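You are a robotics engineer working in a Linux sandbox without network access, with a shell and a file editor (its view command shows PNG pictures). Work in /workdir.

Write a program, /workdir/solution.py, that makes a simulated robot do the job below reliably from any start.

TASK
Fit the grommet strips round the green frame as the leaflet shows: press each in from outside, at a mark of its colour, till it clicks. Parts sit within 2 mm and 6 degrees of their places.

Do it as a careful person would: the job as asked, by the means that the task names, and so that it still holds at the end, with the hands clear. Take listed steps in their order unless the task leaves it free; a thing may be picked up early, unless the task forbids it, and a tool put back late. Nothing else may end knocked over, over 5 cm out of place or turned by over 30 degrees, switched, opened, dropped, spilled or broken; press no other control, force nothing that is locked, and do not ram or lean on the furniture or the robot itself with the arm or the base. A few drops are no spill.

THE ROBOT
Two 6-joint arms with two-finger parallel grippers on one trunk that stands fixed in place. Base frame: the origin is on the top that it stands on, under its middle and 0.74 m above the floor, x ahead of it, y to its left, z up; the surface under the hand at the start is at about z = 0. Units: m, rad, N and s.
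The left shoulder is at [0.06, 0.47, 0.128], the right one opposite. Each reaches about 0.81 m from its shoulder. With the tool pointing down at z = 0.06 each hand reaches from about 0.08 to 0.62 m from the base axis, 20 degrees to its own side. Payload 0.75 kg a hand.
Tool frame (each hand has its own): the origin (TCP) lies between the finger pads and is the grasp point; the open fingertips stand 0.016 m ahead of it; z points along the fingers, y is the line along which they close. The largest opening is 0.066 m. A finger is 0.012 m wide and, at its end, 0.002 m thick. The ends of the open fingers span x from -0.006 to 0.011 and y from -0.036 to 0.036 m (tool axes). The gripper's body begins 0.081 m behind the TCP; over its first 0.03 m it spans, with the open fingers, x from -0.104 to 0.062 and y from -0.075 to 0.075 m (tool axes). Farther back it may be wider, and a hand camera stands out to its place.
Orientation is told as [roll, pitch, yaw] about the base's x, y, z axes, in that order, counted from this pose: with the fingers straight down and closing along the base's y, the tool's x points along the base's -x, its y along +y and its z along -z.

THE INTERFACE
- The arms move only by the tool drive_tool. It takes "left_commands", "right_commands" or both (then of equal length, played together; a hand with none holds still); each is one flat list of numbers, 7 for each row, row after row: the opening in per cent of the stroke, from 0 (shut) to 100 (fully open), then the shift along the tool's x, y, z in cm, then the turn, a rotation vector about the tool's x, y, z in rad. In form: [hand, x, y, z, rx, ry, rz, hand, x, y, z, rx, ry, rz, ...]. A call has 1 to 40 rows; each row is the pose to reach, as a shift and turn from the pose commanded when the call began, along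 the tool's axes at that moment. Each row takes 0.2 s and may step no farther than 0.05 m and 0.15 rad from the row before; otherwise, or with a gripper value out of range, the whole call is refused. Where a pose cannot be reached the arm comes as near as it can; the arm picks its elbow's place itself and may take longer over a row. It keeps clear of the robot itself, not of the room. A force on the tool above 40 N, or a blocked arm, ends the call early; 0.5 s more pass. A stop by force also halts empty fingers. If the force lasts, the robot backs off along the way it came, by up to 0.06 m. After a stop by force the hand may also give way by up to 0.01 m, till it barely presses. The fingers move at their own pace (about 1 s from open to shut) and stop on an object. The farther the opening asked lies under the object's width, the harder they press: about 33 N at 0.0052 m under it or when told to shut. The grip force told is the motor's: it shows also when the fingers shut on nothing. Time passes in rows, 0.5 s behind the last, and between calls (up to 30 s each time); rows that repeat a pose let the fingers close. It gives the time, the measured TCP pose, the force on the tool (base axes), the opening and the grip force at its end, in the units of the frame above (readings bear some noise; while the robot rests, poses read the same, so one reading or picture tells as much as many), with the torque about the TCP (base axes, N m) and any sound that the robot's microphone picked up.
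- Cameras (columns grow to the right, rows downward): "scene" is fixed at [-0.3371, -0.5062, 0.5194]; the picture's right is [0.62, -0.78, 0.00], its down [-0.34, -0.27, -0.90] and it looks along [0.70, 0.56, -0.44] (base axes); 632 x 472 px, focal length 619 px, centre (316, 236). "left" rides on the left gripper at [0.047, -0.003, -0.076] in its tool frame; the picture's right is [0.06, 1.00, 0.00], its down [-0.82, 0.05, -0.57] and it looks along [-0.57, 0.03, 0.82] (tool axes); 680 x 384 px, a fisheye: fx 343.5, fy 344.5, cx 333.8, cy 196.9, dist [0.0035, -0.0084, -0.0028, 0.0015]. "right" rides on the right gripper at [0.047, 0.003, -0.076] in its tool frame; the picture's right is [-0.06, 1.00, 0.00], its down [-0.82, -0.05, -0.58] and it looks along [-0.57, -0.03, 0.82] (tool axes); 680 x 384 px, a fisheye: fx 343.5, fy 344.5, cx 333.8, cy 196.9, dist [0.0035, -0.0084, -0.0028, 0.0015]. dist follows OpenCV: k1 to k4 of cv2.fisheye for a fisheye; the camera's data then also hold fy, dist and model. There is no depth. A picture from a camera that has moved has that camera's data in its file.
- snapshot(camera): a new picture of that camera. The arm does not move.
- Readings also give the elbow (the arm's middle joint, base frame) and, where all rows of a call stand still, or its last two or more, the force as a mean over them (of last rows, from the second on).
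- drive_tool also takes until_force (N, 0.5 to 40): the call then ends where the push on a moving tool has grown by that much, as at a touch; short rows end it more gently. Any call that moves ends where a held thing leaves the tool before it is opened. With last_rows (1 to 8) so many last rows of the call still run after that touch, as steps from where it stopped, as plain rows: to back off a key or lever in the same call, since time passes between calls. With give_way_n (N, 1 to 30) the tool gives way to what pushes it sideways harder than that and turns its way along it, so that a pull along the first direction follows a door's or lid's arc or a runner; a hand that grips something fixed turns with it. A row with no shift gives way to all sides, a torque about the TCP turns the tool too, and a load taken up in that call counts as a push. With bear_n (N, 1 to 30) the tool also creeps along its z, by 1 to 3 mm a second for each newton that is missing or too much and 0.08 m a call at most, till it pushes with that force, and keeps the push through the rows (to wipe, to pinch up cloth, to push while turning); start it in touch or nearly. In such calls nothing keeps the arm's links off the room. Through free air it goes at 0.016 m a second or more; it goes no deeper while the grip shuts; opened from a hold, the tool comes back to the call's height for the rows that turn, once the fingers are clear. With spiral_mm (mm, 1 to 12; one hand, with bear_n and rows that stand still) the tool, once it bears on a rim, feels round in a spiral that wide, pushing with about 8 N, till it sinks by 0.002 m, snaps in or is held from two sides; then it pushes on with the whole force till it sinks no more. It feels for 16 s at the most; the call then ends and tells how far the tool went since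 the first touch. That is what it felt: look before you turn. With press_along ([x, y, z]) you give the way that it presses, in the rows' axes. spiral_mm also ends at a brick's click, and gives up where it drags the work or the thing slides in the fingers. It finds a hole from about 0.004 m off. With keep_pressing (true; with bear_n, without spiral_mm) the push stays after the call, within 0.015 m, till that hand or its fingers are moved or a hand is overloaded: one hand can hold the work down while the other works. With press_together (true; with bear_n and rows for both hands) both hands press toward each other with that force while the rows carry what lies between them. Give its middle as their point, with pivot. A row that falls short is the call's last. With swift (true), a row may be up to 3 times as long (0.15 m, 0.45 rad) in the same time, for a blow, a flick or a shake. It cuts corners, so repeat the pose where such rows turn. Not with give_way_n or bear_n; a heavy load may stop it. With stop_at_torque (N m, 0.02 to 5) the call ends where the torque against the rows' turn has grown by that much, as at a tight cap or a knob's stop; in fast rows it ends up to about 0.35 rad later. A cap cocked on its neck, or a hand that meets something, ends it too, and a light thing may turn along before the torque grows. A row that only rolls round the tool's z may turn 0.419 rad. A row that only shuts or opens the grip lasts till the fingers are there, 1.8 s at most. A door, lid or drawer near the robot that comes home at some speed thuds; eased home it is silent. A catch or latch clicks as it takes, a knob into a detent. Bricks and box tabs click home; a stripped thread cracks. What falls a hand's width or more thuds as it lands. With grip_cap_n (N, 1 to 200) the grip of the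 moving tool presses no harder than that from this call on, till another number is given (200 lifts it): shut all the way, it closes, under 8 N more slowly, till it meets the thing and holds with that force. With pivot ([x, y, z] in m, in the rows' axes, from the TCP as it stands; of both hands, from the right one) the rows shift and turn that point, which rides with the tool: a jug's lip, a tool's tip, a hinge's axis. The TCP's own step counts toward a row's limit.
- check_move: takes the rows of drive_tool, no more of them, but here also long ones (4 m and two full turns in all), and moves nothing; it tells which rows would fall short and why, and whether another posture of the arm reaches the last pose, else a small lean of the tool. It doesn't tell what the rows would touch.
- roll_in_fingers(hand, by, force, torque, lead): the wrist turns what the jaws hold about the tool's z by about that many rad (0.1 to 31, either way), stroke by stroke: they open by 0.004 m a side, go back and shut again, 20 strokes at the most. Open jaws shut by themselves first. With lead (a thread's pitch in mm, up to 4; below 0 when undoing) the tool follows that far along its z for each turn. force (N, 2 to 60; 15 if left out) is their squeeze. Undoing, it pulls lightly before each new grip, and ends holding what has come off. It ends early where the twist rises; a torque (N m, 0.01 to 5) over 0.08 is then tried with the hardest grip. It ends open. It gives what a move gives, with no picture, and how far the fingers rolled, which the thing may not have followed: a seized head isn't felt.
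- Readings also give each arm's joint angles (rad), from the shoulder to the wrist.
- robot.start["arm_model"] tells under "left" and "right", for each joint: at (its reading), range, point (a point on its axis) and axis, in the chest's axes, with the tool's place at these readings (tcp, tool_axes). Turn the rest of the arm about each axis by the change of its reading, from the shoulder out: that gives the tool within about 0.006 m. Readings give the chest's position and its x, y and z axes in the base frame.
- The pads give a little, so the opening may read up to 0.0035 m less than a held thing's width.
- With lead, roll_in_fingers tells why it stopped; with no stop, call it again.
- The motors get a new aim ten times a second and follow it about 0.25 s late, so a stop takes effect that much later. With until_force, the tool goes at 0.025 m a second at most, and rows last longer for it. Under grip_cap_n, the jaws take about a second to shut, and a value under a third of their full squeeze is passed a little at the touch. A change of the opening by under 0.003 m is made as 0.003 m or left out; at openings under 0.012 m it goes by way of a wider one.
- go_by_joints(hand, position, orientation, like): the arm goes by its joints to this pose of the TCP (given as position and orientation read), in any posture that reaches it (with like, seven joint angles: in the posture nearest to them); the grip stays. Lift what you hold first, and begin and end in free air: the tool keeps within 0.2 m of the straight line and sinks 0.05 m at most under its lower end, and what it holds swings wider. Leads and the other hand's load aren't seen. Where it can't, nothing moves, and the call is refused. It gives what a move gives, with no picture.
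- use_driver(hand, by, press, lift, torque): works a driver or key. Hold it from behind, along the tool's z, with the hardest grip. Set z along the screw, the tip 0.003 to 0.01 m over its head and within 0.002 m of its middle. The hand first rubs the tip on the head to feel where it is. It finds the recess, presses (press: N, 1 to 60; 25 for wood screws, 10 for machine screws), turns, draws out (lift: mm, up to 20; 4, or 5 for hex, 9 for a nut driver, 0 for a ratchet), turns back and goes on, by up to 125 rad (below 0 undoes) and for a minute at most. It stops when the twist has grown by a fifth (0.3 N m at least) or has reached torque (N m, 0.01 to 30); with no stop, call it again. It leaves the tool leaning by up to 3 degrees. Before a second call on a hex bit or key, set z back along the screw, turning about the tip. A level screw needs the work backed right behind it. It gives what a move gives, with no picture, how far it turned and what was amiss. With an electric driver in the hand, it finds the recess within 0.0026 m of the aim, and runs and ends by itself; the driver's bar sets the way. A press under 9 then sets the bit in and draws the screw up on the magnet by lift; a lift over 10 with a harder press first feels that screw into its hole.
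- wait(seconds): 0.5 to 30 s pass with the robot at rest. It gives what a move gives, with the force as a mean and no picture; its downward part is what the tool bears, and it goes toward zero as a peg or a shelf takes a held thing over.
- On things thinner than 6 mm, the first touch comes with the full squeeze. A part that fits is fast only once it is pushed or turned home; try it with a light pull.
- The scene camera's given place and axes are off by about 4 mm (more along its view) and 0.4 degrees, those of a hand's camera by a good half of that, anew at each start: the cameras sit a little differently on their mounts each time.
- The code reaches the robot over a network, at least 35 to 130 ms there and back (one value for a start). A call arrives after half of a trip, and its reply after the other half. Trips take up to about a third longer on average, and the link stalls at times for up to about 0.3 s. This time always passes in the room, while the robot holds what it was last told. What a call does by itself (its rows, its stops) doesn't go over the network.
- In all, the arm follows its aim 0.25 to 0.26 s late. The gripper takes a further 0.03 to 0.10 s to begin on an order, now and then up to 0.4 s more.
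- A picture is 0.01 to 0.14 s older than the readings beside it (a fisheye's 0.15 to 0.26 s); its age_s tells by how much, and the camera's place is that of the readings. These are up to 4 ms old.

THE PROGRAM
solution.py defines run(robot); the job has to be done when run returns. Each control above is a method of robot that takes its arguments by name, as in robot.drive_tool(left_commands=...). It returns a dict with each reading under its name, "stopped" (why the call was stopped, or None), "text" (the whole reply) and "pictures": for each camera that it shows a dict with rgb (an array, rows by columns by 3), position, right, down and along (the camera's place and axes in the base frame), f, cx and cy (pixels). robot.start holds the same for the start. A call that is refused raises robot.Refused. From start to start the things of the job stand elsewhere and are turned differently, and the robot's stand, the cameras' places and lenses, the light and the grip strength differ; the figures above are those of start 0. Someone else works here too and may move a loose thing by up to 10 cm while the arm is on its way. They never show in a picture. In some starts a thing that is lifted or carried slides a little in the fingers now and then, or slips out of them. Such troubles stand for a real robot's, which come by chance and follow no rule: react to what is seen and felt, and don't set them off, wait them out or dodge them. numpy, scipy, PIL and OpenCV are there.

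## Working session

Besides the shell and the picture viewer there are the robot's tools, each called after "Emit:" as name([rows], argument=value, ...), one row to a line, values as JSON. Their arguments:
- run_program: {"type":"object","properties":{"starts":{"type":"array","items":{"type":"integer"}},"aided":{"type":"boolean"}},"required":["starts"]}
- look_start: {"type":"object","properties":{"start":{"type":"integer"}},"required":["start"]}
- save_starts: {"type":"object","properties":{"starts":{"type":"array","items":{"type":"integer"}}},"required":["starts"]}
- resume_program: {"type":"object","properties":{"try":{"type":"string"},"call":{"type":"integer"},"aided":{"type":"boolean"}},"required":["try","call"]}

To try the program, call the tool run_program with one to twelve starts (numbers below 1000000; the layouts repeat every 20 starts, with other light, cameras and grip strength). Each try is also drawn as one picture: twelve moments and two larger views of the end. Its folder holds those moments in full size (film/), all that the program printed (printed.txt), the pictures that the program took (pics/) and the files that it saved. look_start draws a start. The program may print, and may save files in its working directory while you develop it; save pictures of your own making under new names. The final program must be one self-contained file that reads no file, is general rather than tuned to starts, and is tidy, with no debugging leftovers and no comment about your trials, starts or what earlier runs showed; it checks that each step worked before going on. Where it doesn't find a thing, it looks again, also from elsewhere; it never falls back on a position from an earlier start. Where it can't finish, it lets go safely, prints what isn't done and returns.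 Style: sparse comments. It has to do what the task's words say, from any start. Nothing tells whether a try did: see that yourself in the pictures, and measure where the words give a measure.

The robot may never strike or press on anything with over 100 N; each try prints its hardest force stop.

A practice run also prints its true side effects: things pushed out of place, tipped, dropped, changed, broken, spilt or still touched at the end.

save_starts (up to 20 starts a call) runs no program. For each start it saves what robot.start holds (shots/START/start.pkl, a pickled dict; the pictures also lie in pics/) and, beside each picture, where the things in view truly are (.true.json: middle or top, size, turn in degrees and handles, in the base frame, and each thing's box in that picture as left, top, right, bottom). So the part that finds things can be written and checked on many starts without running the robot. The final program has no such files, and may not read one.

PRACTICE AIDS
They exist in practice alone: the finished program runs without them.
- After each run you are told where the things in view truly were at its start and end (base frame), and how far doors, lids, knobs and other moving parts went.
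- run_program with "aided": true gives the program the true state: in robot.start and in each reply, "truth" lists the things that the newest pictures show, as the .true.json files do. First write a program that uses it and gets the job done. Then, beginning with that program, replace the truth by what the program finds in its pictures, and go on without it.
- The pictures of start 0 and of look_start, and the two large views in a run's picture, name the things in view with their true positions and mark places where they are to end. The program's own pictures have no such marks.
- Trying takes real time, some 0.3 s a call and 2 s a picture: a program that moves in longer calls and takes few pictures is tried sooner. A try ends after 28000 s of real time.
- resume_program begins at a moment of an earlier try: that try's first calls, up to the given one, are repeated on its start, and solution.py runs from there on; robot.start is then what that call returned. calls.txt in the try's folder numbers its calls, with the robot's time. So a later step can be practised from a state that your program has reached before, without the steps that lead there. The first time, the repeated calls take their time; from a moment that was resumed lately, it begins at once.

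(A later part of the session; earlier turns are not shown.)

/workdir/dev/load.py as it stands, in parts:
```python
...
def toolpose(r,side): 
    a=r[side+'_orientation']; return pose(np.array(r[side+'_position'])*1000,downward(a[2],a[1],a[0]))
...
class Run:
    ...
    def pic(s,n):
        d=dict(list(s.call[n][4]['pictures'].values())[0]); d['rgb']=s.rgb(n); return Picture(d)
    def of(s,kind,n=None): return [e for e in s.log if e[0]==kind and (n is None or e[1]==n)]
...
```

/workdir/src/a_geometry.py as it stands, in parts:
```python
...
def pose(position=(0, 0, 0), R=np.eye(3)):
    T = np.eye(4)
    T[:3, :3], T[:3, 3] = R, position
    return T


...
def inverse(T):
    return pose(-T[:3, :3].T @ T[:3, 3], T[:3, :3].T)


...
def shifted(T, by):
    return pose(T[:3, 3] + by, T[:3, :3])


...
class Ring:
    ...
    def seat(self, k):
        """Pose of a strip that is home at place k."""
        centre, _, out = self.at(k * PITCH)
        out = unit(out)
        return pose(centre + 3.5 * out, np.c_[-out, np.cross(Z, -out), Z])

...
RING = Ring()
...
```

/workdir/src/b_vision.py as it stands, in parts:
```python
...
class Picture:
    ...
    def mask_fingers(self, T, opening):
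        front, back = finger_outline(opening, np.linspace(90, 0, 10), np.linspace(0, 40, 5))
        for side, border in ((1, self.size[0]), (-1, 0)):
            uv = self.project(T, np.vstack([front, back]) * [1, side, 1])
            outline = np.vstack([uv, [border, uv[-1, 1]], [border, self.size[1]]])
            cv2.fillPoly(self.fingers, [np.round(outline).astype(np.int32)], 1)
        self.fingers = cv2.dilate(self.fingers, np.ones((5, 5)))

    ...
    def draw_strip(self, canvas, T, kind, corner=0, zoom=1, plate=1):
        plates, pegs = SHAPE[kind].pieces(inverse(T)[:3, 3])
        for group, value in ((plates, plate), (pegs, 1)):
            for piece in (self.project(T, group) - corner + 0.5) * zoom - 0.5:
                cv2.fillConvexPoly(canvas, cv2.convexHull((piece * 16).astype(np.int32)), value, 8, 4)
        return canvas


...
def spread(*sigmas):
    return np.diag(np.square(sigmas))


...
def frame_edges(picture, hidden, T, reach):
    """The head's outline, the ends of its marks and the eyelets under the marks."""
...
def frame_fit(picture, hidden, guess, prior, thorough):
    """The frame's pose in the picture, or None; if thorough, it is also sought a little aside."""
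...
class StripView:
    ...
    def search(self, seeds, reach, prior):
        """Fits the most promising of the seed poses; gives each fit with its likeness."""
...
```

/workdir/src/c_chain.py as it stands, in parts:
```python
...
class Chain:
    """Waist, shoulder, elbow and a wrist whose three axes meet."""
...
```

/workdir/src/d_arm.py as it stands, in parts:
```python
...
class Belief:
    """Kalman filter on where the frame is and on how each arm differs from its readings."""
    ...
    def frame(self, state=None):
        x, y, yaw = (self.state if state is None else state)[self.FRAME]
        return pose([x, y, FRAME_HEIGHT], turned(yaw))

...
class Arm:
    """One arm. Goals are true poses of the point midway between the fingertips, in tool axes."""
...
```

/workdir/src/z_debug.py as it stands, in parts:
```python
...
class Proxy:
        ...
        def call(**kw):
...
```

```bash
cd /workdir/dev; cat > t79.py <<'E'
from load import *
class Rb: pass
def test(r,n,side,kind,k,shift=0):
    e=[e for e in r.of('frame') if e[1]<n and e[3] and e[11][1] is not None][-1]
    b=Belief(); b.state=e[8].copy(); arm=Arm.__new__(Arm); arm.belief=b; arm.first=0 if side=='left' else 17; arm.chain=Chain(r.start,side)
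    tip=e[7]; kind,held=e[11][3]; T=arm.tip(arm.chain.inverse(toolpose(r.call[n][4],side))); seat=b.frame()@RING.seat(k)
    rel=inverse(seat)@T@held
    if shift: T=shifted(T,seat[:3,0]*(-2.5-rel[0,3])); rel=inverse(seat)@T@held
    guess=tip@inverse(T)@b.frame(); p=r.pic(n); p.mask_fingers(tip,e[11][4]); hidden=np.zeros_like(p.fingers)
    for kk,j in e[11][2]: p.draw_strip(hidden,guess@RING.seat(j)@pose(-X),kk)
    p.draw_strip(hidden,tip@held,kind); hidden=cv2.dilate(hidden,np.ones((7,7)))|p.fingers
    prior=e[11][1]+spread(.4,.4,0,0,0,.002)
    w=frame_edges(p,hidden,guess,2)[4].sum(); res=[]
    for slack in (0,4):
        f=frame_fit(p,hidden,guess,prior+spread(slack,slack,0,0,0,slack/250),slack>0)
        if f and (f.share>.8 or slack):
            return w,slack,f.share,f.support,rel[:3,3],(inverse(f.pose@RING.seat(k))@tip@held)[:3,3]
    return w,None,0,0,rel[:3,3],None
if __name__=='__main__':
  for d in sorted(glob.glob('/workdir/runs/03[89]_*')):
    r=Run(d.split('/')[-1]); ks=[(int(l.split()[0]),float(l.split()[4])) for l in open(d+'/trace.txt') if 'INSERT' in l]; s=''
    for e in r.of('kept'):
        k=[k for n,k in ks if n<e[1]][-1]; w,sl,sh,su,a,b=test(r,e[1],e[2],e[3],k)
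        if b is None or sl or abs(b-a).max()>1.2: s+=' | %d k%g w%d sl %s sh %.2f %s'%(e[1],k,w,sl,sh,b if b is None else (b-a).round(1))
    print(d[-7:],s)
  r=Run('040'); 
  for l in open(r.dir+'/trace.txt'):
    if 'REL tips' in l and -11.5<float(l.split('[')[1].split()[0])<-9.4 and int(l.split()[0])<300:
        w,sl,sh,su,a,b=test(r,int(l.split()[0]),'left',2,4,1); print(l.split()[0],w,sl,'%.2f'%sh,b,end='; ')
E
python3 t79.py
```

```text
Traceback (most recent call last):
  File "/workdir/dev/t79.py", line 23, in <module>
    k=[k for n,k in ks if n<e[1]][-1]; w,sl,sh,su,a,b=test(r,e[1],e[2],e[3],k)
                                                      ~~~~^^^^^^^^^^^^^^^^^^^^
  File "/workdir/dev/t79.py", line 6, in test
    tip=e[7]; kind,held=e[11][3]; T=arm.tip(arm.chain.inverse(toolpose(r.call[n][4],side))); seat=b.frame()@RING.seat(k)
                                                              ~~~~~~~~^^^^^^^^^^^^^^^^^^^
  File "/workdir/dev/load.py", line 9, in toolpose
    a=r[side+'_orientation']; return pose(np.array(r[side+'_position'])*1000,downward(a[2],a[1],a[0]))
      ~^^^^^^^^^^^^^^^^^^^^^
KeyError: 'left_orientation'
```

```bash
cd /workdir/dev; sed -i 's/toolpose(r.call\[n\]\[4\],side)/toolpose(r.call[n-1][4],side)/' t79.py; python3 t79.py
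```

```text
start13  | 59 k23 w22 sl 0 sh 1.00 [-1.6 -0.1  0.2] | 142 k29 w11 sl None sh 0.00 None | 306 k17.5 w10 sl None sh 0.00 None | 489 k8 w10 sl None sh 0.00 None | 554 k4 w8 sl None sh 0.00 None | 598 k-8 w8 sl None sh 0.00 None | 646 k-4 w5 sl None sh 0.00 None
_start2  | 69 k23 w10 sl None sh 0.00 None | 122 k29 w10 sl 4 sh 1.00 [-0.9  1.2  0. ] | 420 k-17.5 w8 sl None sh 0.00 None | 474 k-12.5 w9 sl None sh 0.00 None | 524 k8 w7 sl None sh 0.00 None | 576 k4 w2 sl None sh 0.00 None | 625 k-8 w6 sl None sh 0.00 None | 705 k-4 w2 sl None sh 0.00 None
_start3  | 200 k29 w130 sl 4 sh 0.76 [-0.5 -0.8  0.3] | 440 k17.5 w28 sl 0 sh 1.00 [ 0.1 -1.3 -0.1] | 653 k8 w11 sl None sh 0.00 None | 705 k4 w9 sl None sh 0.00 None | 765 k-8 w10 sl None sh 0.00 None | 825 k-4 w6 sl None sh 0.00 None
_start7  | 97 k29 w40 sl 4 sh 0.79 [-0.3 -0.9  0.5] | 619 k-4 w12 sl None sh 0.00 None
start21  | 142 k29 w8 sl 0 sh 1.00 [-1.4 -1.8  0.2] | 520 k8 w9 sl None sh 0.00 None | 583 k4 w9 sl None sh 0.00 None | 628 k-8 w9 sl None sh 0.00 None | 677 k-4 w5 sl None sh 0.00 None
start26  | 323 k17.5 w4 sl None sh 0.00 None | 373 k12.5 w5 sl None sh 0.00 None | 505 k8 w5 sl None sh 0.00 None | 554 k4 w9 sl None sh 0.00 None | 609 k-8 w15 sl None sh 0.00 None | 656 k-4 w6 sl None sh 0.00 None
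start28  | 192 k29 w7 sl 4 sh 1.00 [-1.  -2.5 -0. ] | 373 k17.5 w8 sl None sh 0.00 None | 563 k8 w9 sl None sh 0.00 None | 615 k4 w4 sl None sh 0.00 None | 662 k-8 w9 sl None sh 0.00 None | 712 k-4 w3 sl None sh 0.00 None
start30  | 83 k23 w5 sl None sh 0.00 None | 498 k8 w4 sl None sh 0.00 None | 609 k-8 w10 sl None sh 0.00 None | 660 k-4 w6 sl None sh 0.00 None
start32  | 64 k23 w7 sl None sh 0.00 None | 146 k35 w32 sl 4 sh 0.82 [-1.   0.6 -0.2] | 493 k8 w4 sl None sh 0.00 None | 540 k4 w2 sl None sh 0.00 None | 585 k-8 w7 sl None sh 0.00 None | 630 k-4 w5 sl None sh 0.00 None
start34  | 65 k23 w4 sl None sh 0.00 None | 126 k29 w17 sl 4 sh 0.83 [ 0.1  0.  -0. ] | 582 k8 w2 sl None sh 0.00 None | 753 k4 w6 sl None sh 0.00 None | 812 k-8 w5 sl None sh 0.00 None | 869 k-4 w6 sl None sh 0.00 None
start35  | 57 k23 w23 sl 0 sh 1.00 [-1.6  0.2  0.4] | 273 k17.5 w18 sl 0 sh 1.00 [-1.3  0.3 -0. ] | 462 k8 w9 sl None sh 0.00 None | 525 k4 w6 sl None sh 0.00 None | 575 k-8 w10 sl None sh 0.00 None
start39  | 347 k12.5 w29 sl 4 sh 0.86 [ 0.2  0.6 -0.1] | 552 k4 w8 sl None sh 0.00 None | 613 k-8 w9 sl 4 sh 1.00 [0.8 0.1 0. ] | 662 k-4 w4 sl None sh 0.00 None
55 10.0 4 0.83 [-9.56  0.19  0.01]; 57 7.0 4 0.78 [-9.69  0.31  0.21]; 64 9.0 4 0.90 [-10.13   0.86   0.13]; 66 9.0 4 0.90 [-10.28   1.07   0.05]; 73 9.0 4 0.90 [-9.82  1.    0.13]; 75 9.0 4 0.75 [-9.9   1.01  0.14]; 115 9.0 4 0.80 [-11.34  -0.81   3.25]; 119 3.0 4 1.00 [-10.39   0.08   2.67]; 121 3.0 4 1.00 [-10.18   0.28   2.6 ]; 128 10.0 4 0.83 [-11.39  -1.07   0.93]; 132 6.0 4 0.86 [-10.57   0.73   0.59]; 134 6.0 4 0.86 [-10.31   0.86   0.52]; 160 15.0 4 0.90 [-10.79   1.01  -1.08]; 162 12.0 4 0.80 [-10.95   1.13  -1.01]; 165 3.0 4 0.75 [-11.03   0.05   0.46]; 169 9.0 4 0.85 [-10.27   0.81   0.5 ]; 171 9.0 4 0.80 [-10.32   0.85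   0.46]; 220 9.0 4 1.00 [-10.23   0.88   2.28]; 222 9.0 4 1.00 [-10.02   0.9    2.28]; 233 12.0 4 0.90 [-10.6    0.77  -0.99]; 235 12.0 4 0.76 [-10.75   0.94  -0.89]; 261 9.0 4 0.78 [-10.09   0.06  -0.42]; 263 9.0 4 0.75 [-10.06   0.22  -0.35]; 270 9.0 4 0.81 [-11.14   0.92  -0.38]; 272 9.0 4 0.85 [-11.     1.14  -0.4 ]; 277 3.0 4 1.00 [-9.4   0.32  1.3 ]; 284 3.0 4 0.86 [-9.79  0.48  1.03]; 286 3.0 4 0.86 [-9.81  0.51  1.04]; 293 3.0 4 0.86 [-9.69  0.42  1.04]; 295 3.0 4 0.86 [-9.78  0.37  1.11]; 
```

```bash
cd /workdir; for a in "038_start3 383 420" "039_start30 24 60" "039_start32 436 475" "039_start34 358 400"; do set -- $a; echo "## $1"; awk -v a=$2 -v b=$3 '$1>=a && $1<=b' runs/$1/trace.txt | grep -E "held|PUT_DOWN|plan_grip|INSERT|landed" | sed 's/  */ /g' | cut -c1-120 | head -12; done
```

```text
## 038_start3
 383 773.3 plan_grip y[ 264 -122 11] 6/0:0.91 ('right', -0.16)
 389 788.1 landed [-0.57 -0.07 1.07]
 392 791.3 held [-4.76 0.07 -3.55] lean -0.14 lead 1.89 d [-0. -0.05 0.71 -0.2 -0.72 0.14] 243.00 0.90
 392 791.3 PUT_DOWN
 394 796.3 held [-4.95 0.09 -3.23] lean -0.14 lead 1.65 d [ 0.18 -0.02 -0.3 0.06 -0.17 0.01] 240.00 0.90
 398 804.3 plan_grip y[164 -34 5] 30/-0:2.00 ('left', -0.15)
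 404 823.7 landed [-0.46 0.42 -0.3 ]
 407 827.0 held [-4.33 0.1 -3.66] lean -0.13 lead 2.37 d [-0.58 -0.07 0. 0.06 -1.39 0.37] 261.00 0.92
 407 827.0 PUT_DOWN
 409 831.4 held [-4.59 0.16 -3.23] lean -0.14 lead 2.01 d [ 0.27 -0.05 -0.44 0.08 0.05 0.14] 255.00 0.89
 413 839.6 plan_grip y[164 -34 5] 30/-0:2.00 ('left', -0.15)
 418 851.3 landed [ 0.52 0.22 -0.17]
## 039_start30
 24 56.3 plan_grip b[ 319 -213 11] 3/-0:0.82 ('right', -0.15)
 28 66.9 landed [-0.15 0.38 -0.44]
 31 70.3 held [-5.98 0.05 -1.47] lean -0.13 lead -0.31 d [ 0.83 -0.07 -0.26 0.15 -0.8 -0.12] 222.00 0.89
 31 70.3 PUT_DOWN
 33 78.1 held [-5.86 0.03 -1.69] lean -0.14 lead -0.17 d [-0.11 0.01 0.2 -0.07 0.25 -0.04] 240.00 0.96
 37 85.3 plan_grip b[128 -88 5] 120/-0:2.00 ('left', 0.05)
 46 118.1 landed [ 0.21 -0.85 0.29]
 49 121.5 held [-5.54 -0.12 -4.3 ] lean 0.05 lead 1.91 d [ 0.94 0.13 0.21 -0.16 -0.28 -0.03] 279.00 0.95
 49 121.5 PUT_DOWN
 52 132.9 held [-5.52 -0.06 -4.42] lean 0.05 lead 2.01 d [-0.03 -0.07 0.15 0.24 -0.29 0. ] 264.00 1.00
 56 140.9 plan_grip b[146 -52 5] -60/-0:2.00 ('left', 0.05)
 60 149.3 landed [-0.32 1.02 0.59]
## 039_start32
 436 971.4 plan_grip r[ 207 -124 11] -2/0:0.93 ('right', -0.15)
 441 985.8 landed [-0.37 0.89 0.61]
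 444 989.3 held [-7.23 0.14 -3.5 ] lean -0.14 lead -0.09 d [ 0.39 -0.06 0.18 -0.31 -0.37 0.48] 144.00 0.81
 444 989.3 PUT_DOWN
 446 994.0 held [-7.58 0.16 -3.01] lean -0.14 lead -0.53 d [ 0.35 -0.04 -0.5 -0.01 0.05 -0.19] 153.00 0.86
 450 1001.6 plan_grip r[164 -34 5] 0/-0:2.00 ('left', -0.15)
 458 1027.5 landed [-0.34 -0.28 -0.55]
 461 1031.2 held [-4.49 0.01 -1.33] lean -0.14 lead 2.16 d [-0.44 -0.02 -0.49 -0.02 -0.86 -0.09] 177.00 0.97
 461 1031.2 PUT_DOWN
 463 1035.3 held [-4.64 -0.06 -1.12] lean -0.13 lead 1.97 d [ 0.15 0.06 -0.2 0.13 -0.18 -0.1 ] 174.00 0.97
 467 1043.7 plan_grip r[164 -34 5] 0/-0:2.00 ('left', -0.15)
 472 1055.8 landed [-0.21 -0.21 -0.31]
## 039_start34
 358 774.1 plan_grip y[ 306 -255 11] 1/0:0.88 ('right', -0.15)
 366 792.1 landed [-0.81 0.02 -0.98]
 369 795.4 held [-5.94 0.03 -2.79] lean -0.13 lead 0.61 d [-0.31 -0.05 0.59 0.21 -0.9 -0.07] 264.00 0.97
 369 795.4 PUT_DOWN
 371 801.0 held [-6.06 0.05 -2.65] lean -0.13 lead 0.48 d [ 0.11 -0.02 -0.12 -0.25 -0.2 -0.13] 273.00 1.00
 375 808.3 plan_grip y[182 -34 5] 0/-0:2.00 ('left', -0.15)
 382 830.4 landed [-0.51 -0.1 0.16]
 385 833.7 held [-5.01 -0.05 -4.33] lean -0.15 lead 1.75 d [-0.6 0.05 0.97 0.07 -0.34 0.05] 231.00 0.86
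 385 833.7 PUT_DOWN
 387 837.9 held [-5.02 0. -4.3 ] lean -0.15 lead 1.74 d [ 0.01 -0.05 -0.02 0.35 -0.07 0.29] 270.00 1.00
 391 846.5 plan_grip y[182 -34 5] 0/-0:2.00 ('left', -0.15)
 399 868.5 landed [ 0.16 -1.94 -0.35]
```

```bash
cd /workdir; python3 - <<'E'
import re,glob
for d in sorted(glob.glob('runs/03[2-9]_*')):
    last=''
    for l in open(d+'/trace.txt'):
        if 'PUSH' in l: last='push'
        if 'grip' in l and '0.00 ->' in l: last='grip'
        m=re.search(r'held .* d \[(.*?)\]',l)
        if m:
            v=[float(x) for x in m[1].split()]
            if (max(map(abs,v[:3]))>1.6 or max(map(abs,v[3:]))>4) and last!='push': print(d[5:],last,' '.join(l.split())[:130])
            last='look'
        if 'TROUBLE' in l and 'holes' not in l: print(d[5:],' '.join(l.split())[:130])
E
```

```text
032_start0 246 492.3 TROUBLE press_home the strip did not click
032_start0 277 547.8 TROUBLE press_home the strip did not click
033_start1 168 350.8 TROUBLE fetch the strip could not be taken in a good grip
033_start1 266 530.7 TROUBLE fetch the strip could not be taken in a good grip
033_start1 370 726.8 TROUBLE fetch the strip could not be taken in a good grip
033_start1 472 916.0 TROUBLE fetch the strip could not be taken in a good grip
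033_start1 575 1107.1 TROUBLE fetch the strip could not be taken in a good grip
033_start1 673 1285.6 TROUBLE fetch the strip could not be taken in a good grip
033_start1 772 1465.0 TROUBLE fetch the strip could not be taken in a good grip
033_start1 873 1648.0 TROUBLE fetch the strip could not be taken in a good grip
033_start1 grip 1085 2070.0 held [-5.87 -0. -0.77] lean -0.06 lead -0.12 d [-0.32 0.01 -2.43 0.02 0.37 0.08] 207.00 0.72
033_start1 1185 2291.0 TROUBLE look the frame is not seen where it was
033_start1 look 1424 2790.3 held [-6.08 -0.08 -2.81] lean -0.12 lead 0.13 d [-1.08 -0.1 1.64 0.26 -0.68 0.07] 153.00 0.86
033_start6 123 258.8 TROUBLE fetch the strip could not be taken in a good grip
033_start6 225 459.4 TROUBLE fetch the strip could not be taken in a good grip
033_start6 331 669.9 TROUBLE fetch the strip could not be taken in a good grip
033_start6 434 874.8 TROUBLE fetch the strip could not be taken in a good grip
033_start6 533 1066.3 TROUBLE fetch the strip could not be taken in a good grip
033_start6 636 1269.2 TROUBLE fetch the strip could not be taken in a good grip
033_start6 736 1464.6 TROUBLE fetch the strip could not be taken in a good grip
033_start6 834 1651.6 TROUBLE fetch the strip could not be taken in a good grip
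033_start6 1095 2216.9 TROUBLE fetch the strip could not be taken in a good grip
033_start6 1195 2425.4 TROUBLE fetch the strip could not be taken in a good grip
033_start6 1300 2648.3 TROUBLE fetch the strip could not be taken in a good grip
033_start6 1404 2871.9 TROUBLE fetch the strip could not be taken in a good grip
033_start6 1506 3087.5 TROUBLE fetch the strip could not be taken in a good grip
033_start6 1606 3292.8 TROUBLE fetch the strip could not be taken in a good grip
033_start6 1706 3502.2 TROUBLE fetch the strip could not be taken in a good grip
033_start6 1811 3721.9 TROUBLE fetch the strip could not be taken in a good grip
034_start19 39 85.2 TROUBLE look the frame is not seen where it was
034_start19 103 293.2 TROUBLE fetch the strip could not be taken in a good grip
034_start19 153 466.7 TROUBLE fetch the strip could not be taken in a good grip
034_start19 203 641.7 TROUBLE fetch the strip could not be taken in a good grip
034_start19 253 816.2 TROUBLE fetch the strip could not be taken in a good grip
034_start19 303 990.2 TROUBLE fetch the strip could not be taken in a good grip
034_start19 353 1162.0 TROUBLE fetch the strip could not be taken in a good grip
034_start19 403 1334.1 TROUBLE fetch the strip could not be taken in a good grip
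034_start19 grip 412 1352.5 held [-9.28 0.09 0.89] lean 0.46 lead 0.33 d [ 0.01 -0.08 -0.69 -0.07 -13.96 0.03] 285.00 0.79
034_start19 418 1365.2 TROUBLE look the frame is not seen where it was
034_start4 94 247.0 TROUBLE fetch the strip could not be taken in a good grip
034_start4 164 450.3 TROUBLE fetch the strip could not be taken in a good grip
034_start4 234 651.8 TROUBLE fetch the strip could not be taken in a good grip
034_start4 304 855.3 TROUBLE fetch the strip could not be taken in a good grip
034_start4 374 1056.0 TROUBLE fetch the strip could not be taken in a good grip
034_start4 444 1258.2 TROUBLE fetch the strip could not be taken in a good grip
034_start4 514 1458.6 TROUBLE fetch the strip could not be taken in a good grip
034_start4 584 1656.4 TROUBLE fetch the strip could not be taken in a good grip
034_start4 650 1794.2 TROUBLE pick stopped in row 3 (right hand): the held thing left the tool; the commanded pose is now the measured one
034_start4 671 1840.0 TROUBLE look the frame is not seen where it was
034_start4 grip 1082 2700.5 held [-5.07 -0.06 -4.02] lean -0.13 lead 0.84 d [ 0.04 0.07 1.83 -0.14 -0.94 0.07] 258.00 0.96
034_start6 100 270.9 TROUBLE fetch the strip could not be taken in a good grip
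034_start6 175 477.7 TROUBLE fetch the strip could not be taken in a good grip
034_start6 252 709.0 TROUBLE fetch the strip could not be taken in a good grip
034_start6 327 926.3 TROUBLE fetch the strip could not be taken in a good grip
034_start6 400 1139.5 TROUBLE fetch the strip could not be taken in a good grip
034_start6 484 1383.5 TROUBLE fetch the strip could not be taken in a good grip
034_start6 566 1620.3 TROUBLE fetch the strip could not be taken in a good grip
034_start6 640 1834.8 TROUBLE fetch the strip could not be taken in a good grip
034_start6 grip 809 2216.9 held [-7.24 0.06 -3.71] lean -0.15 lead -1.60 d [ 1.72 -0.01 1.84 0.17 0.01 0.44] 255.00 0.94
034_start7 168 362.0 TROUBLE look the frame is not seen where it was
034_start7 look 222 498.1 held [-6.79 0.04 -0.86] lean -0.15 lead -1.69 d [ 0.62 0.04 -2.54 -0.12 0.8 -0.35] 270.00 1.00
034_start7 look 238 541.0 held [-5.54 -0.06 -2.34] lean -0.13 lead 0.03 d [ 0.18 -0.08 -2.07 -0.46 0.32 0.03] 267.00 1.00
034_start7 274 605.7 TROUBLE come the left arm cannot reach its goal
034_start7 276 609.3 TROUBLE plan_relay there is no free spot to put the strip down
034_start7 278 636.3 TROUBLE plan_relay there is no free spot to put the strip down
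034_start7 280 660.6 TROUBLE plan_relay there is no free spot to put the strip down
034_start7 280 660.6 TROUBLE plan_relay there is no free spot to put the strip down
034_start7 282 693.4 TROUBLE plan_relay there is no free spot to put the strip down
034_start7 284 719.1 TROUBLE plan_relay there is no free spot to put the strip down
034_start7 286 749.6 TROUBLE plan_relay there is no free spot to put the strip down
034_start7 286 749.6 TROUBLE plan_relay there is no free spot to put the strip down
034_start7 288 782.4 TROUBLE plan_relay there is no free spot to put the strip down
034_start7 290 808.1 TROUBLE plan_relay there is no free spot to put the strip down
034_start7 292 833.2 TROUBLE plan_relay there is no free spot to put the strip down
034_start7 292 833.2 TROUBLE plan_relay there is no free spot to put the strip down
034_start7 294 866.0 TROUBLE plan_relay there is no free spot to put the strip down
034_start7 296 891.5 TROUBLE plan_relay there is no free spot to put the strip down
034_start7 298 918.1 TROUBLE plan_relay there is no free spot to put the strip down
034_start7 298 918.1 TROUBLE plan_relay there is no free spot to put the strip down
034_start7 299 949.7 TROUBLE plan_relay there is no free spot to put the strip down
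034_start7 300 974.5 TROUBLE plan_relay there is no free spot to put the strip down
034_start7 301 998.6 TROUBLE plan_relay there is no free spot to put the strip down
034_start7 301 998.6 TROUBLE plan_relay there is no free spot to put the strip down
034_start7 302 1030.2 TROUBLE plan_relay there is no free spot to put the strip down
034_start7 303 1053.2 TROUBLE plan_relay there is no free spot to put the strip down
034_start7 304 1077.5 TROUBLE plan_relay there is no free spot to put the strip down
034_start7 304 1077.5 TROUBLE plan_relay there is no free spot to put the strip down
034_start7 305 1109.2 TROUBLE plan_relay there is no free spot to put the strip down
034_start7 306 1135.6 TROUBLE plan_relay there is no free spot to put the strip down
034_start7 307 1159.7 TROUBLE plan_relay there is no free spot to put the strip down
034_start7 307 1159.7 TROUBLE plan_relay there is no free spot to put the strip down
034_start7 308 1191.3 TROUBLE plan_relay there is no free spot to put the strip down
034_start7 309 1215.3 TROUBLE plan_relay there is no free spot to put the strip down
034_start7 310 1236.3 TROUBLE plan_relay there is no free spot to put the strip down
034_start7 310 1236.3 TROUBLE plan_relay there is no free spot to put the strip down
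034_start7 311 1267.9 TROUBLE plan_relay there is no free spot to put the strip down
034_start7 312 1293.1 TROUBLE plan_relay there is no free spot to put the strip down
034_start7 313 1317.2 TROUBLE plan_relay there is no free spot to put the strip down
034_start7 313 1317.2 TROUBLE plan_relay there is no free spot to put the strip down
034_start7 314 1348.7 TROUBLE plan_relay there is no free spot to put the strip down
034_start7 315 1374.4 TROUBLE plan_relay there is no free spot to put the strip down
034_start7 316 1399.7 TROUBLE plan_relay there is no free spot to put the strip down
034_start7 316 1399.7 TROUBLE plan_relay there is no free spot to put the strip down
034_start7 317 1431.3 TROUBLE plan_relay there is no free spot to put the strip down
034_start7 318 1456.5 TROUBLE plan_relay there is no free spot to put the strip down
034_start7 319 1479.9 TROUBLE plan_relay there is no free spot to put the strip down
034_start7 319 1479.9 TROUBLE plan_relay there is no free spot to put the strip down
034_start7 320 1511.5 TROUBLE plan_relay there is no free spot to put the strip down
034_start7 321 1533.2 TROUBLE plan_relay there is no free spot to put the strip down
034_start7 322 1564.8 TROUBLE plan_relay there is no free spot to put the strip down
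034_start7 322 1564.8 TROUBLE plan_relay there is no free spot to put the strip down
034_start7 323 1596.3 TROUBLE plan_relay there is no free spot to put the strip down
034_start7 324 1620.7 TROUBLE plan_relay there is no free spot to put the strip down
034_start7 325 1641.5 TROUBLE plan_relay there is no free spot to put the strip down
034_start7 325 1641.5 TROUBLE plan_relay there is no free spot to put the strip down
034_start7 326 1673.1 TROUBLE plan_relay there is no free spot to put the strip down
034_start7 327 1697.7 TROUBLE plan_relay there is no free spot to put the strip down
034_start7 328 1722.7 TROUBLE plan_relay there is no free spot to put the strip down
034_start7 328 1722.7 TROUBLE plan_relay there is no free spot to put the strip down
034_start7 329 1754.3 TROUBLE plan_relay there is no free spot to put the strip down
034_start7 330 1779.2 TROUBLE plan_relay there is no free spot to put the strip down
034_start7 331 1805.3 TROUBLE plan_relay there is no free spot to put the strip down
034_start7 331 1805.3 TROUBLE plan_relay there is no free spot to put the strip down
034_start7 332 1836.9 TROUBLE plan_relay there is no free spot to put the strip down
034_start7 333 1862.2 TROUBLE plan_relay there is no free spot to put the strip down
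034_start7 334 1888.1 TROUBLE plan_relay there is no free spot to put the strip down
034_start7 334 1888.1 TROUBLE plan_relay there is no free spot to put the strip down
034_start7 335 1919.7 TROUBLE plan_relay there is no free spot to put the strip down
034_start7 336 1945.4 TROUBLE plan_relay there is no free spot to put the strip down
034_start7 337 1970.5 TROUBLE plan_relay there is no free spot to put the strip down
034_start7 337 1970.5 TROUBLE plan_relay there is no free spot to put the strip down
034_start7 338 2002.0 TROUBLE plan_relay there is no free spot to put the strip down
034_start7 339 2026.1 TROUBLE plan_relay there is no free spot to put the strip down
034_start7 340 2052.3 TROUBLE plan_relay there is no free spot to put the strip down
034_start7 340 2052.3 TROUBLE plan_relay there is no free spot to put the strip down
034_start7 341 2083.9 TROUBLE plan_relay there is no free spot to put the strip down
034_start7 342 2110.3 TROUBLE plan_relay there is no free spot to put the strip down
034_start7 343 2135.8 TROUBLE plan_relay there is no free spot to put the strip down
034_start7 343 2135.8 TROUBLE plan_relay there is no free spot to put the strip down
034_start7 344 2167.4 TROUBLE plan_relay there is no free spot to put the strip down
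034_start7 345 2192.0 TROUBLE plan_relay there is no free spot to put the strip down
034_start7 346 2216.9 TROUBLE plan_relay there is no free spot to put the strip down
034_start7 346 2216.9 TROUBLE plan_relay there is no free spot to put the strip down
034_start7 347 2248.5 TROUBLE plan_relay there is no free spot to put the strip down
034_start7 348 2273.0 TROUBLE plan_relay there is no free spot to put the strip down
034_start7 349 2293.0 TROUBLE plan_relay there is no free spot to put the strip down
034_start7 349 2293.0 TROUBLE plan_relay there is no free spot to put the strip down
034_start7 350 2324.7 TROUBLE plan_relay there is no free spot to put the strip down
034_start7 351 2351.1 TROUBLE plan_relay there is no free spot to put the strip down
034_start7 352 2376.4 TROUBLE plan_relay there is no free spot to put the strip down
034_start7 352 2376.4 TROUBLE plan_relay there is no free spot to put the strip down
034_start7 353 2408.0 TROUBLE plan_relay there is no free spot to put the strip down
034_start7 354 2434.6 TROUBLE plan_relay there is no free spot to put the strip down
034_start7 355 2456.2 TROUBLE plan_relay there is no free spot to put the strip down
034_start7 355 2456.2 TROUBLE plan_relay there is no free spot to put the strip down
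034_start7 356 2487.8 TROUBLE plan_relay there is no free spot to put the strip down
034_start7 357 2507.6 TROUBLE plan_relay there is no free spot to put the strip down
034_start7 358 2529.4 TROUBLE plan_relay there is no free spot to put the strip down
034_start7 374 2580.3 TROUBLE look the frame is not seen where it was
034_start7 377 2585.8 TROUBLE plan_relay there is no free spot to put the strip down
034_start7 378 2610.6 TROUBLE plan_relay there is no free spot to put the strip down
034_start7 379 2635.8 TROUBLE plan_relay there is no free spot to put the strip down
034_start7 383 2671.9 TROUBLE see_held the strip is not seen between the fingers
035_start19 123 270.1 TROUBLE plan_rescue the strip lies where no hand can take it
035_start4 107 243.1 TROUBLE advance stopped in row 6 (right hand): the force on the tool passed its limit at 40 N (the readings are from aft
035_start6 look 88 224.8 held [-13.21 -0.04 -2.26] lean 0.55 lead 2.00 d [ 0.09 -0.04 3.14 0.11 -0.37 -0.25] 264.00 0.73
035_start6 88 224.8 TROUBLE insert the strip has slid in the fingers
035_start6 164 383.3 TROUBLE insert the strip has slid in the fingers
035_start6 167 389.3 TROUBLE put_down stopped in row 7 (left hand): the held thing left the tool; the commanded pose is now the measured one
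035_start6 172 399.6 TROUBLE plan_rescue the strip lies where no hand can take it
035_start6 grip 201 470.1 held [-14.11 -0.02 -0.68] lean 0.51 lead -1.91 d [ 2.18 0.02 -0.91 0.05 -0.88 -0.02] 237.00 0.81
035_start6 316 753.7 TROUBLE fetch the strip could not be taken in a good grip
035_start6 382 899.0 TROUBLE plan_rescue the strip lies where no hand can take it
035_start6 382 899.0 TROUBLE plan_rescue the strip lies where no hand can take it
036_start11 56 128.0 TROUBLE look the frame is not seen where it was
036_start11 grip 60 137.9 held [-10.34 -0.1 1.88] lean 0.50 lead -2.05 d [ 1. 0.07 -1.24 0.2 -7.75 0.08] 264.00 0.73
036_start11 118 342.9 TROUBLE fetch the strip could not be taken in a good grip
036_start11 168 528.1 TROUBLE fetch the strip could not be taken in a good grip
036_start11 218 713.0 TROUBLE fetch the strip could not be taken in a good grip
036_start11 268 898.0 TROUBLE fetch the strip could not be taken in a good grip
036_start11 318 1083.3 TROUBLE fetch the strip could not be taken in a good grip
036_start11 368 1264.6 TROUBLE fetch the strip could not be taken in a good grip
036_start11 416 1442.5 TROUBLE fetch the strip could not be taken in a good grip
036_start6 grip 55 137.5 held [-11.38 -0.1 0.2 ] lean 0.46 lead -1.93 d [ 2.12 0.1 -0.7 0.06 -1.76 0.02] 225.00 0.77
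036_start6 129 309.2 TROUBLE plan_rescue the strip lies where no hand can take it
036_start6 202 513.6 TROUBLE fetch the strip could not be taken in a good grip
036_start6 look 228 573.4 held [-10.26 -0. -3.62] lean 0.52 lead 2.34 d [ 0.36 -0.09 4.45 0.08 -0.51 -0.01] 255.00 0.70
036_start6 look 230 576.6 held [-11.62 -0.03 4.37] lean 1.03 lead 1.43 d [ 2. 0.04 -1.71 -0.3 -29.47 0.08] 219.00 0.83
036_start6 241 597.4 TROUBLE insert the strip has slid in the fingers
036_start6 look 279 691.6 held [-7.62 -0.04 -0.98] lean 0.03 lead -1.39 d [ 0.33 0.06 0.81 0.39 -9.77 0.06] 246.00 0.91
036_start6 332 841.8 TROUBLE fetch the strip could not be taken in a good grip
036_start6 407 1046.7 TROUBLE fetch the strip could not be taken in a good grip
036_start6 look 430 1102.8 held [-10.28 -0.07 1.13] lean 0.52 lead -1.32 d [ 0.47 0.02 -1.32 0.02 -4.52 -0.14] 324.00 0.89
036_start6 559 1394.0 TROUBLE plan_rescue the strip lies where no hand can take it
036_start6 565 1405.1 TROUBLE plan_rescue the strip lies where no hand can take it
036_start6 571 1416.2 TROUBLE plan_rescue the strip lies where no hand can take it
036_start6 577 1427.2 TROUBLE plan_rescue the strip lies where no hand can take it
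036_start6 583 1438.7 TROUBLE plan_rescue the strip lies where no hand can take it
036_start6 589 1449.6 TROUBLE plan_rescue the strip lies where no hand can take it
036_start6 595 1460.5 TROUBLE plan_rescue the strip lies where no hand can take it
036_start6 601 1471.6 TROUBLE plan_rescue the strip lies where no hand can take it
036_start6 607 1482.7 TROUBLE plan_rescue the strip lies where no hand can take it
036_start6 613 1493.5 TROUBLE plan_rescue the strip lies where no hand can take it
036_start6 619 1504.5 TROUBLE plan_rescue the strip lies where no hand can take it
036_start6 625 1515.6 TROUBLE plan_rescue the strip lies where no hand can take it
036_start6 631 1526.6 TROUBLE plan_rescue the strip lies where no hand can take it
036_start6 637 1537.5 TROUBLE plan_rescue the strip lies where no hand can take it
036_start6 643 1548.7 TROUBLE plan_rescue the strip lies where no hand can take it
036_start6 649 1560.0 TROUBLE plan_rescue the strip lies where no hand can take it
038_start3 grip 79 183.9 held [-6.53 0.03 -3.21] lean -0.15 lead -0.54 d [ 2.04 -0.02 1.09 -0.19 -0.4 -0.03] 198.00 0.79
038_start3 look 105 234.0 held [-6.36 0.03 -3.38] lean -0.19 lead -0.75 d [ 0.5 -0.04 -0.71 -0.07 4.78 -0.08] 237.00 0.94
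038_start7 look 34 82.3 held [-5.94 0.09 -0.63] lean -0.15 lead -0.49 d [-0.19 -0.01 -1.74 -0.07 -0.07 -0.12] 243.00 0.96
038_start7 look 587 1277.3 held [-7.09 0.06 0.1 ] lean -0.17 lead -0.83 d [-0.07 -0.04 -1.73 -0.17 1.14 -0. ] 168.00 0.95
039_start28 165 338.3 TROUBLE come the left arm cannot reach its goal
039_start28 grip 170 350.0 held [-5.09 -0.09 -4.62] lean 0.49 lead 6.21 d [ -3.92 0.01 5.46 -0.05 -23.6 0.78] 231.00 0.86
039_start28 look 418 860.5 held [-6.06 -0.2 -2.17] lean -0.16 lead 0.19 d [ 0.86 0.13 -1.59 -0.04 4.34 -0.02] 231.00 0.86
039_start28 look 420 863.2 held [-5.31 -0.05 -3.33] lean -0.09 lead 1.57 d [-1.01 -0.15 1.55 0.05 -4.35 0.12] 252.00 0.91
039_start30 look 535 1154.1 held [-3.85 0.03 2.38] lean 0.17 lead 1.90 d [ -2.33 -0.14 -4.07 -0.02 -18. -0.05] 51.00 0.27
039_start30 look 539 1160.7 held [-6.61 -0.09 1.04] lean -0.20 lead -0.68 d [ 1.95 0.12 -0.97 0.08 21.1 -0.05] 66.00 0.55
039_start34 grip 331 714.3 held [-7.59 -0.04 -4.92] lean 0.07 lead 0.97 d [ 0.16 0.03 1.98 0.1 -0.63 0.01] 249.00 0.83
039_start35 grip 263 594.5 held [-10.18 0.01 -1.32] lean 0.28 lead -1.26 d [ 1.82 0.04 -0.21 -0.3 0.32 0.22] 147.00 0.88
039_start35 grip 611 1385.3 held [-5.95 -0.03 -3.86] lean -0.15 lead 1.22 d [ 1.02 0.05 1.86 -0.12 -0.52 0.14] 165.00 0.93
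039_start39 look 597 1303.9 held [-7.85 -0.06 -1.47] lean -0.17 lead -1.27 d [-0.48 0.02 -1.71 0.1 1.79 -0.11] 180.00 1.00
```

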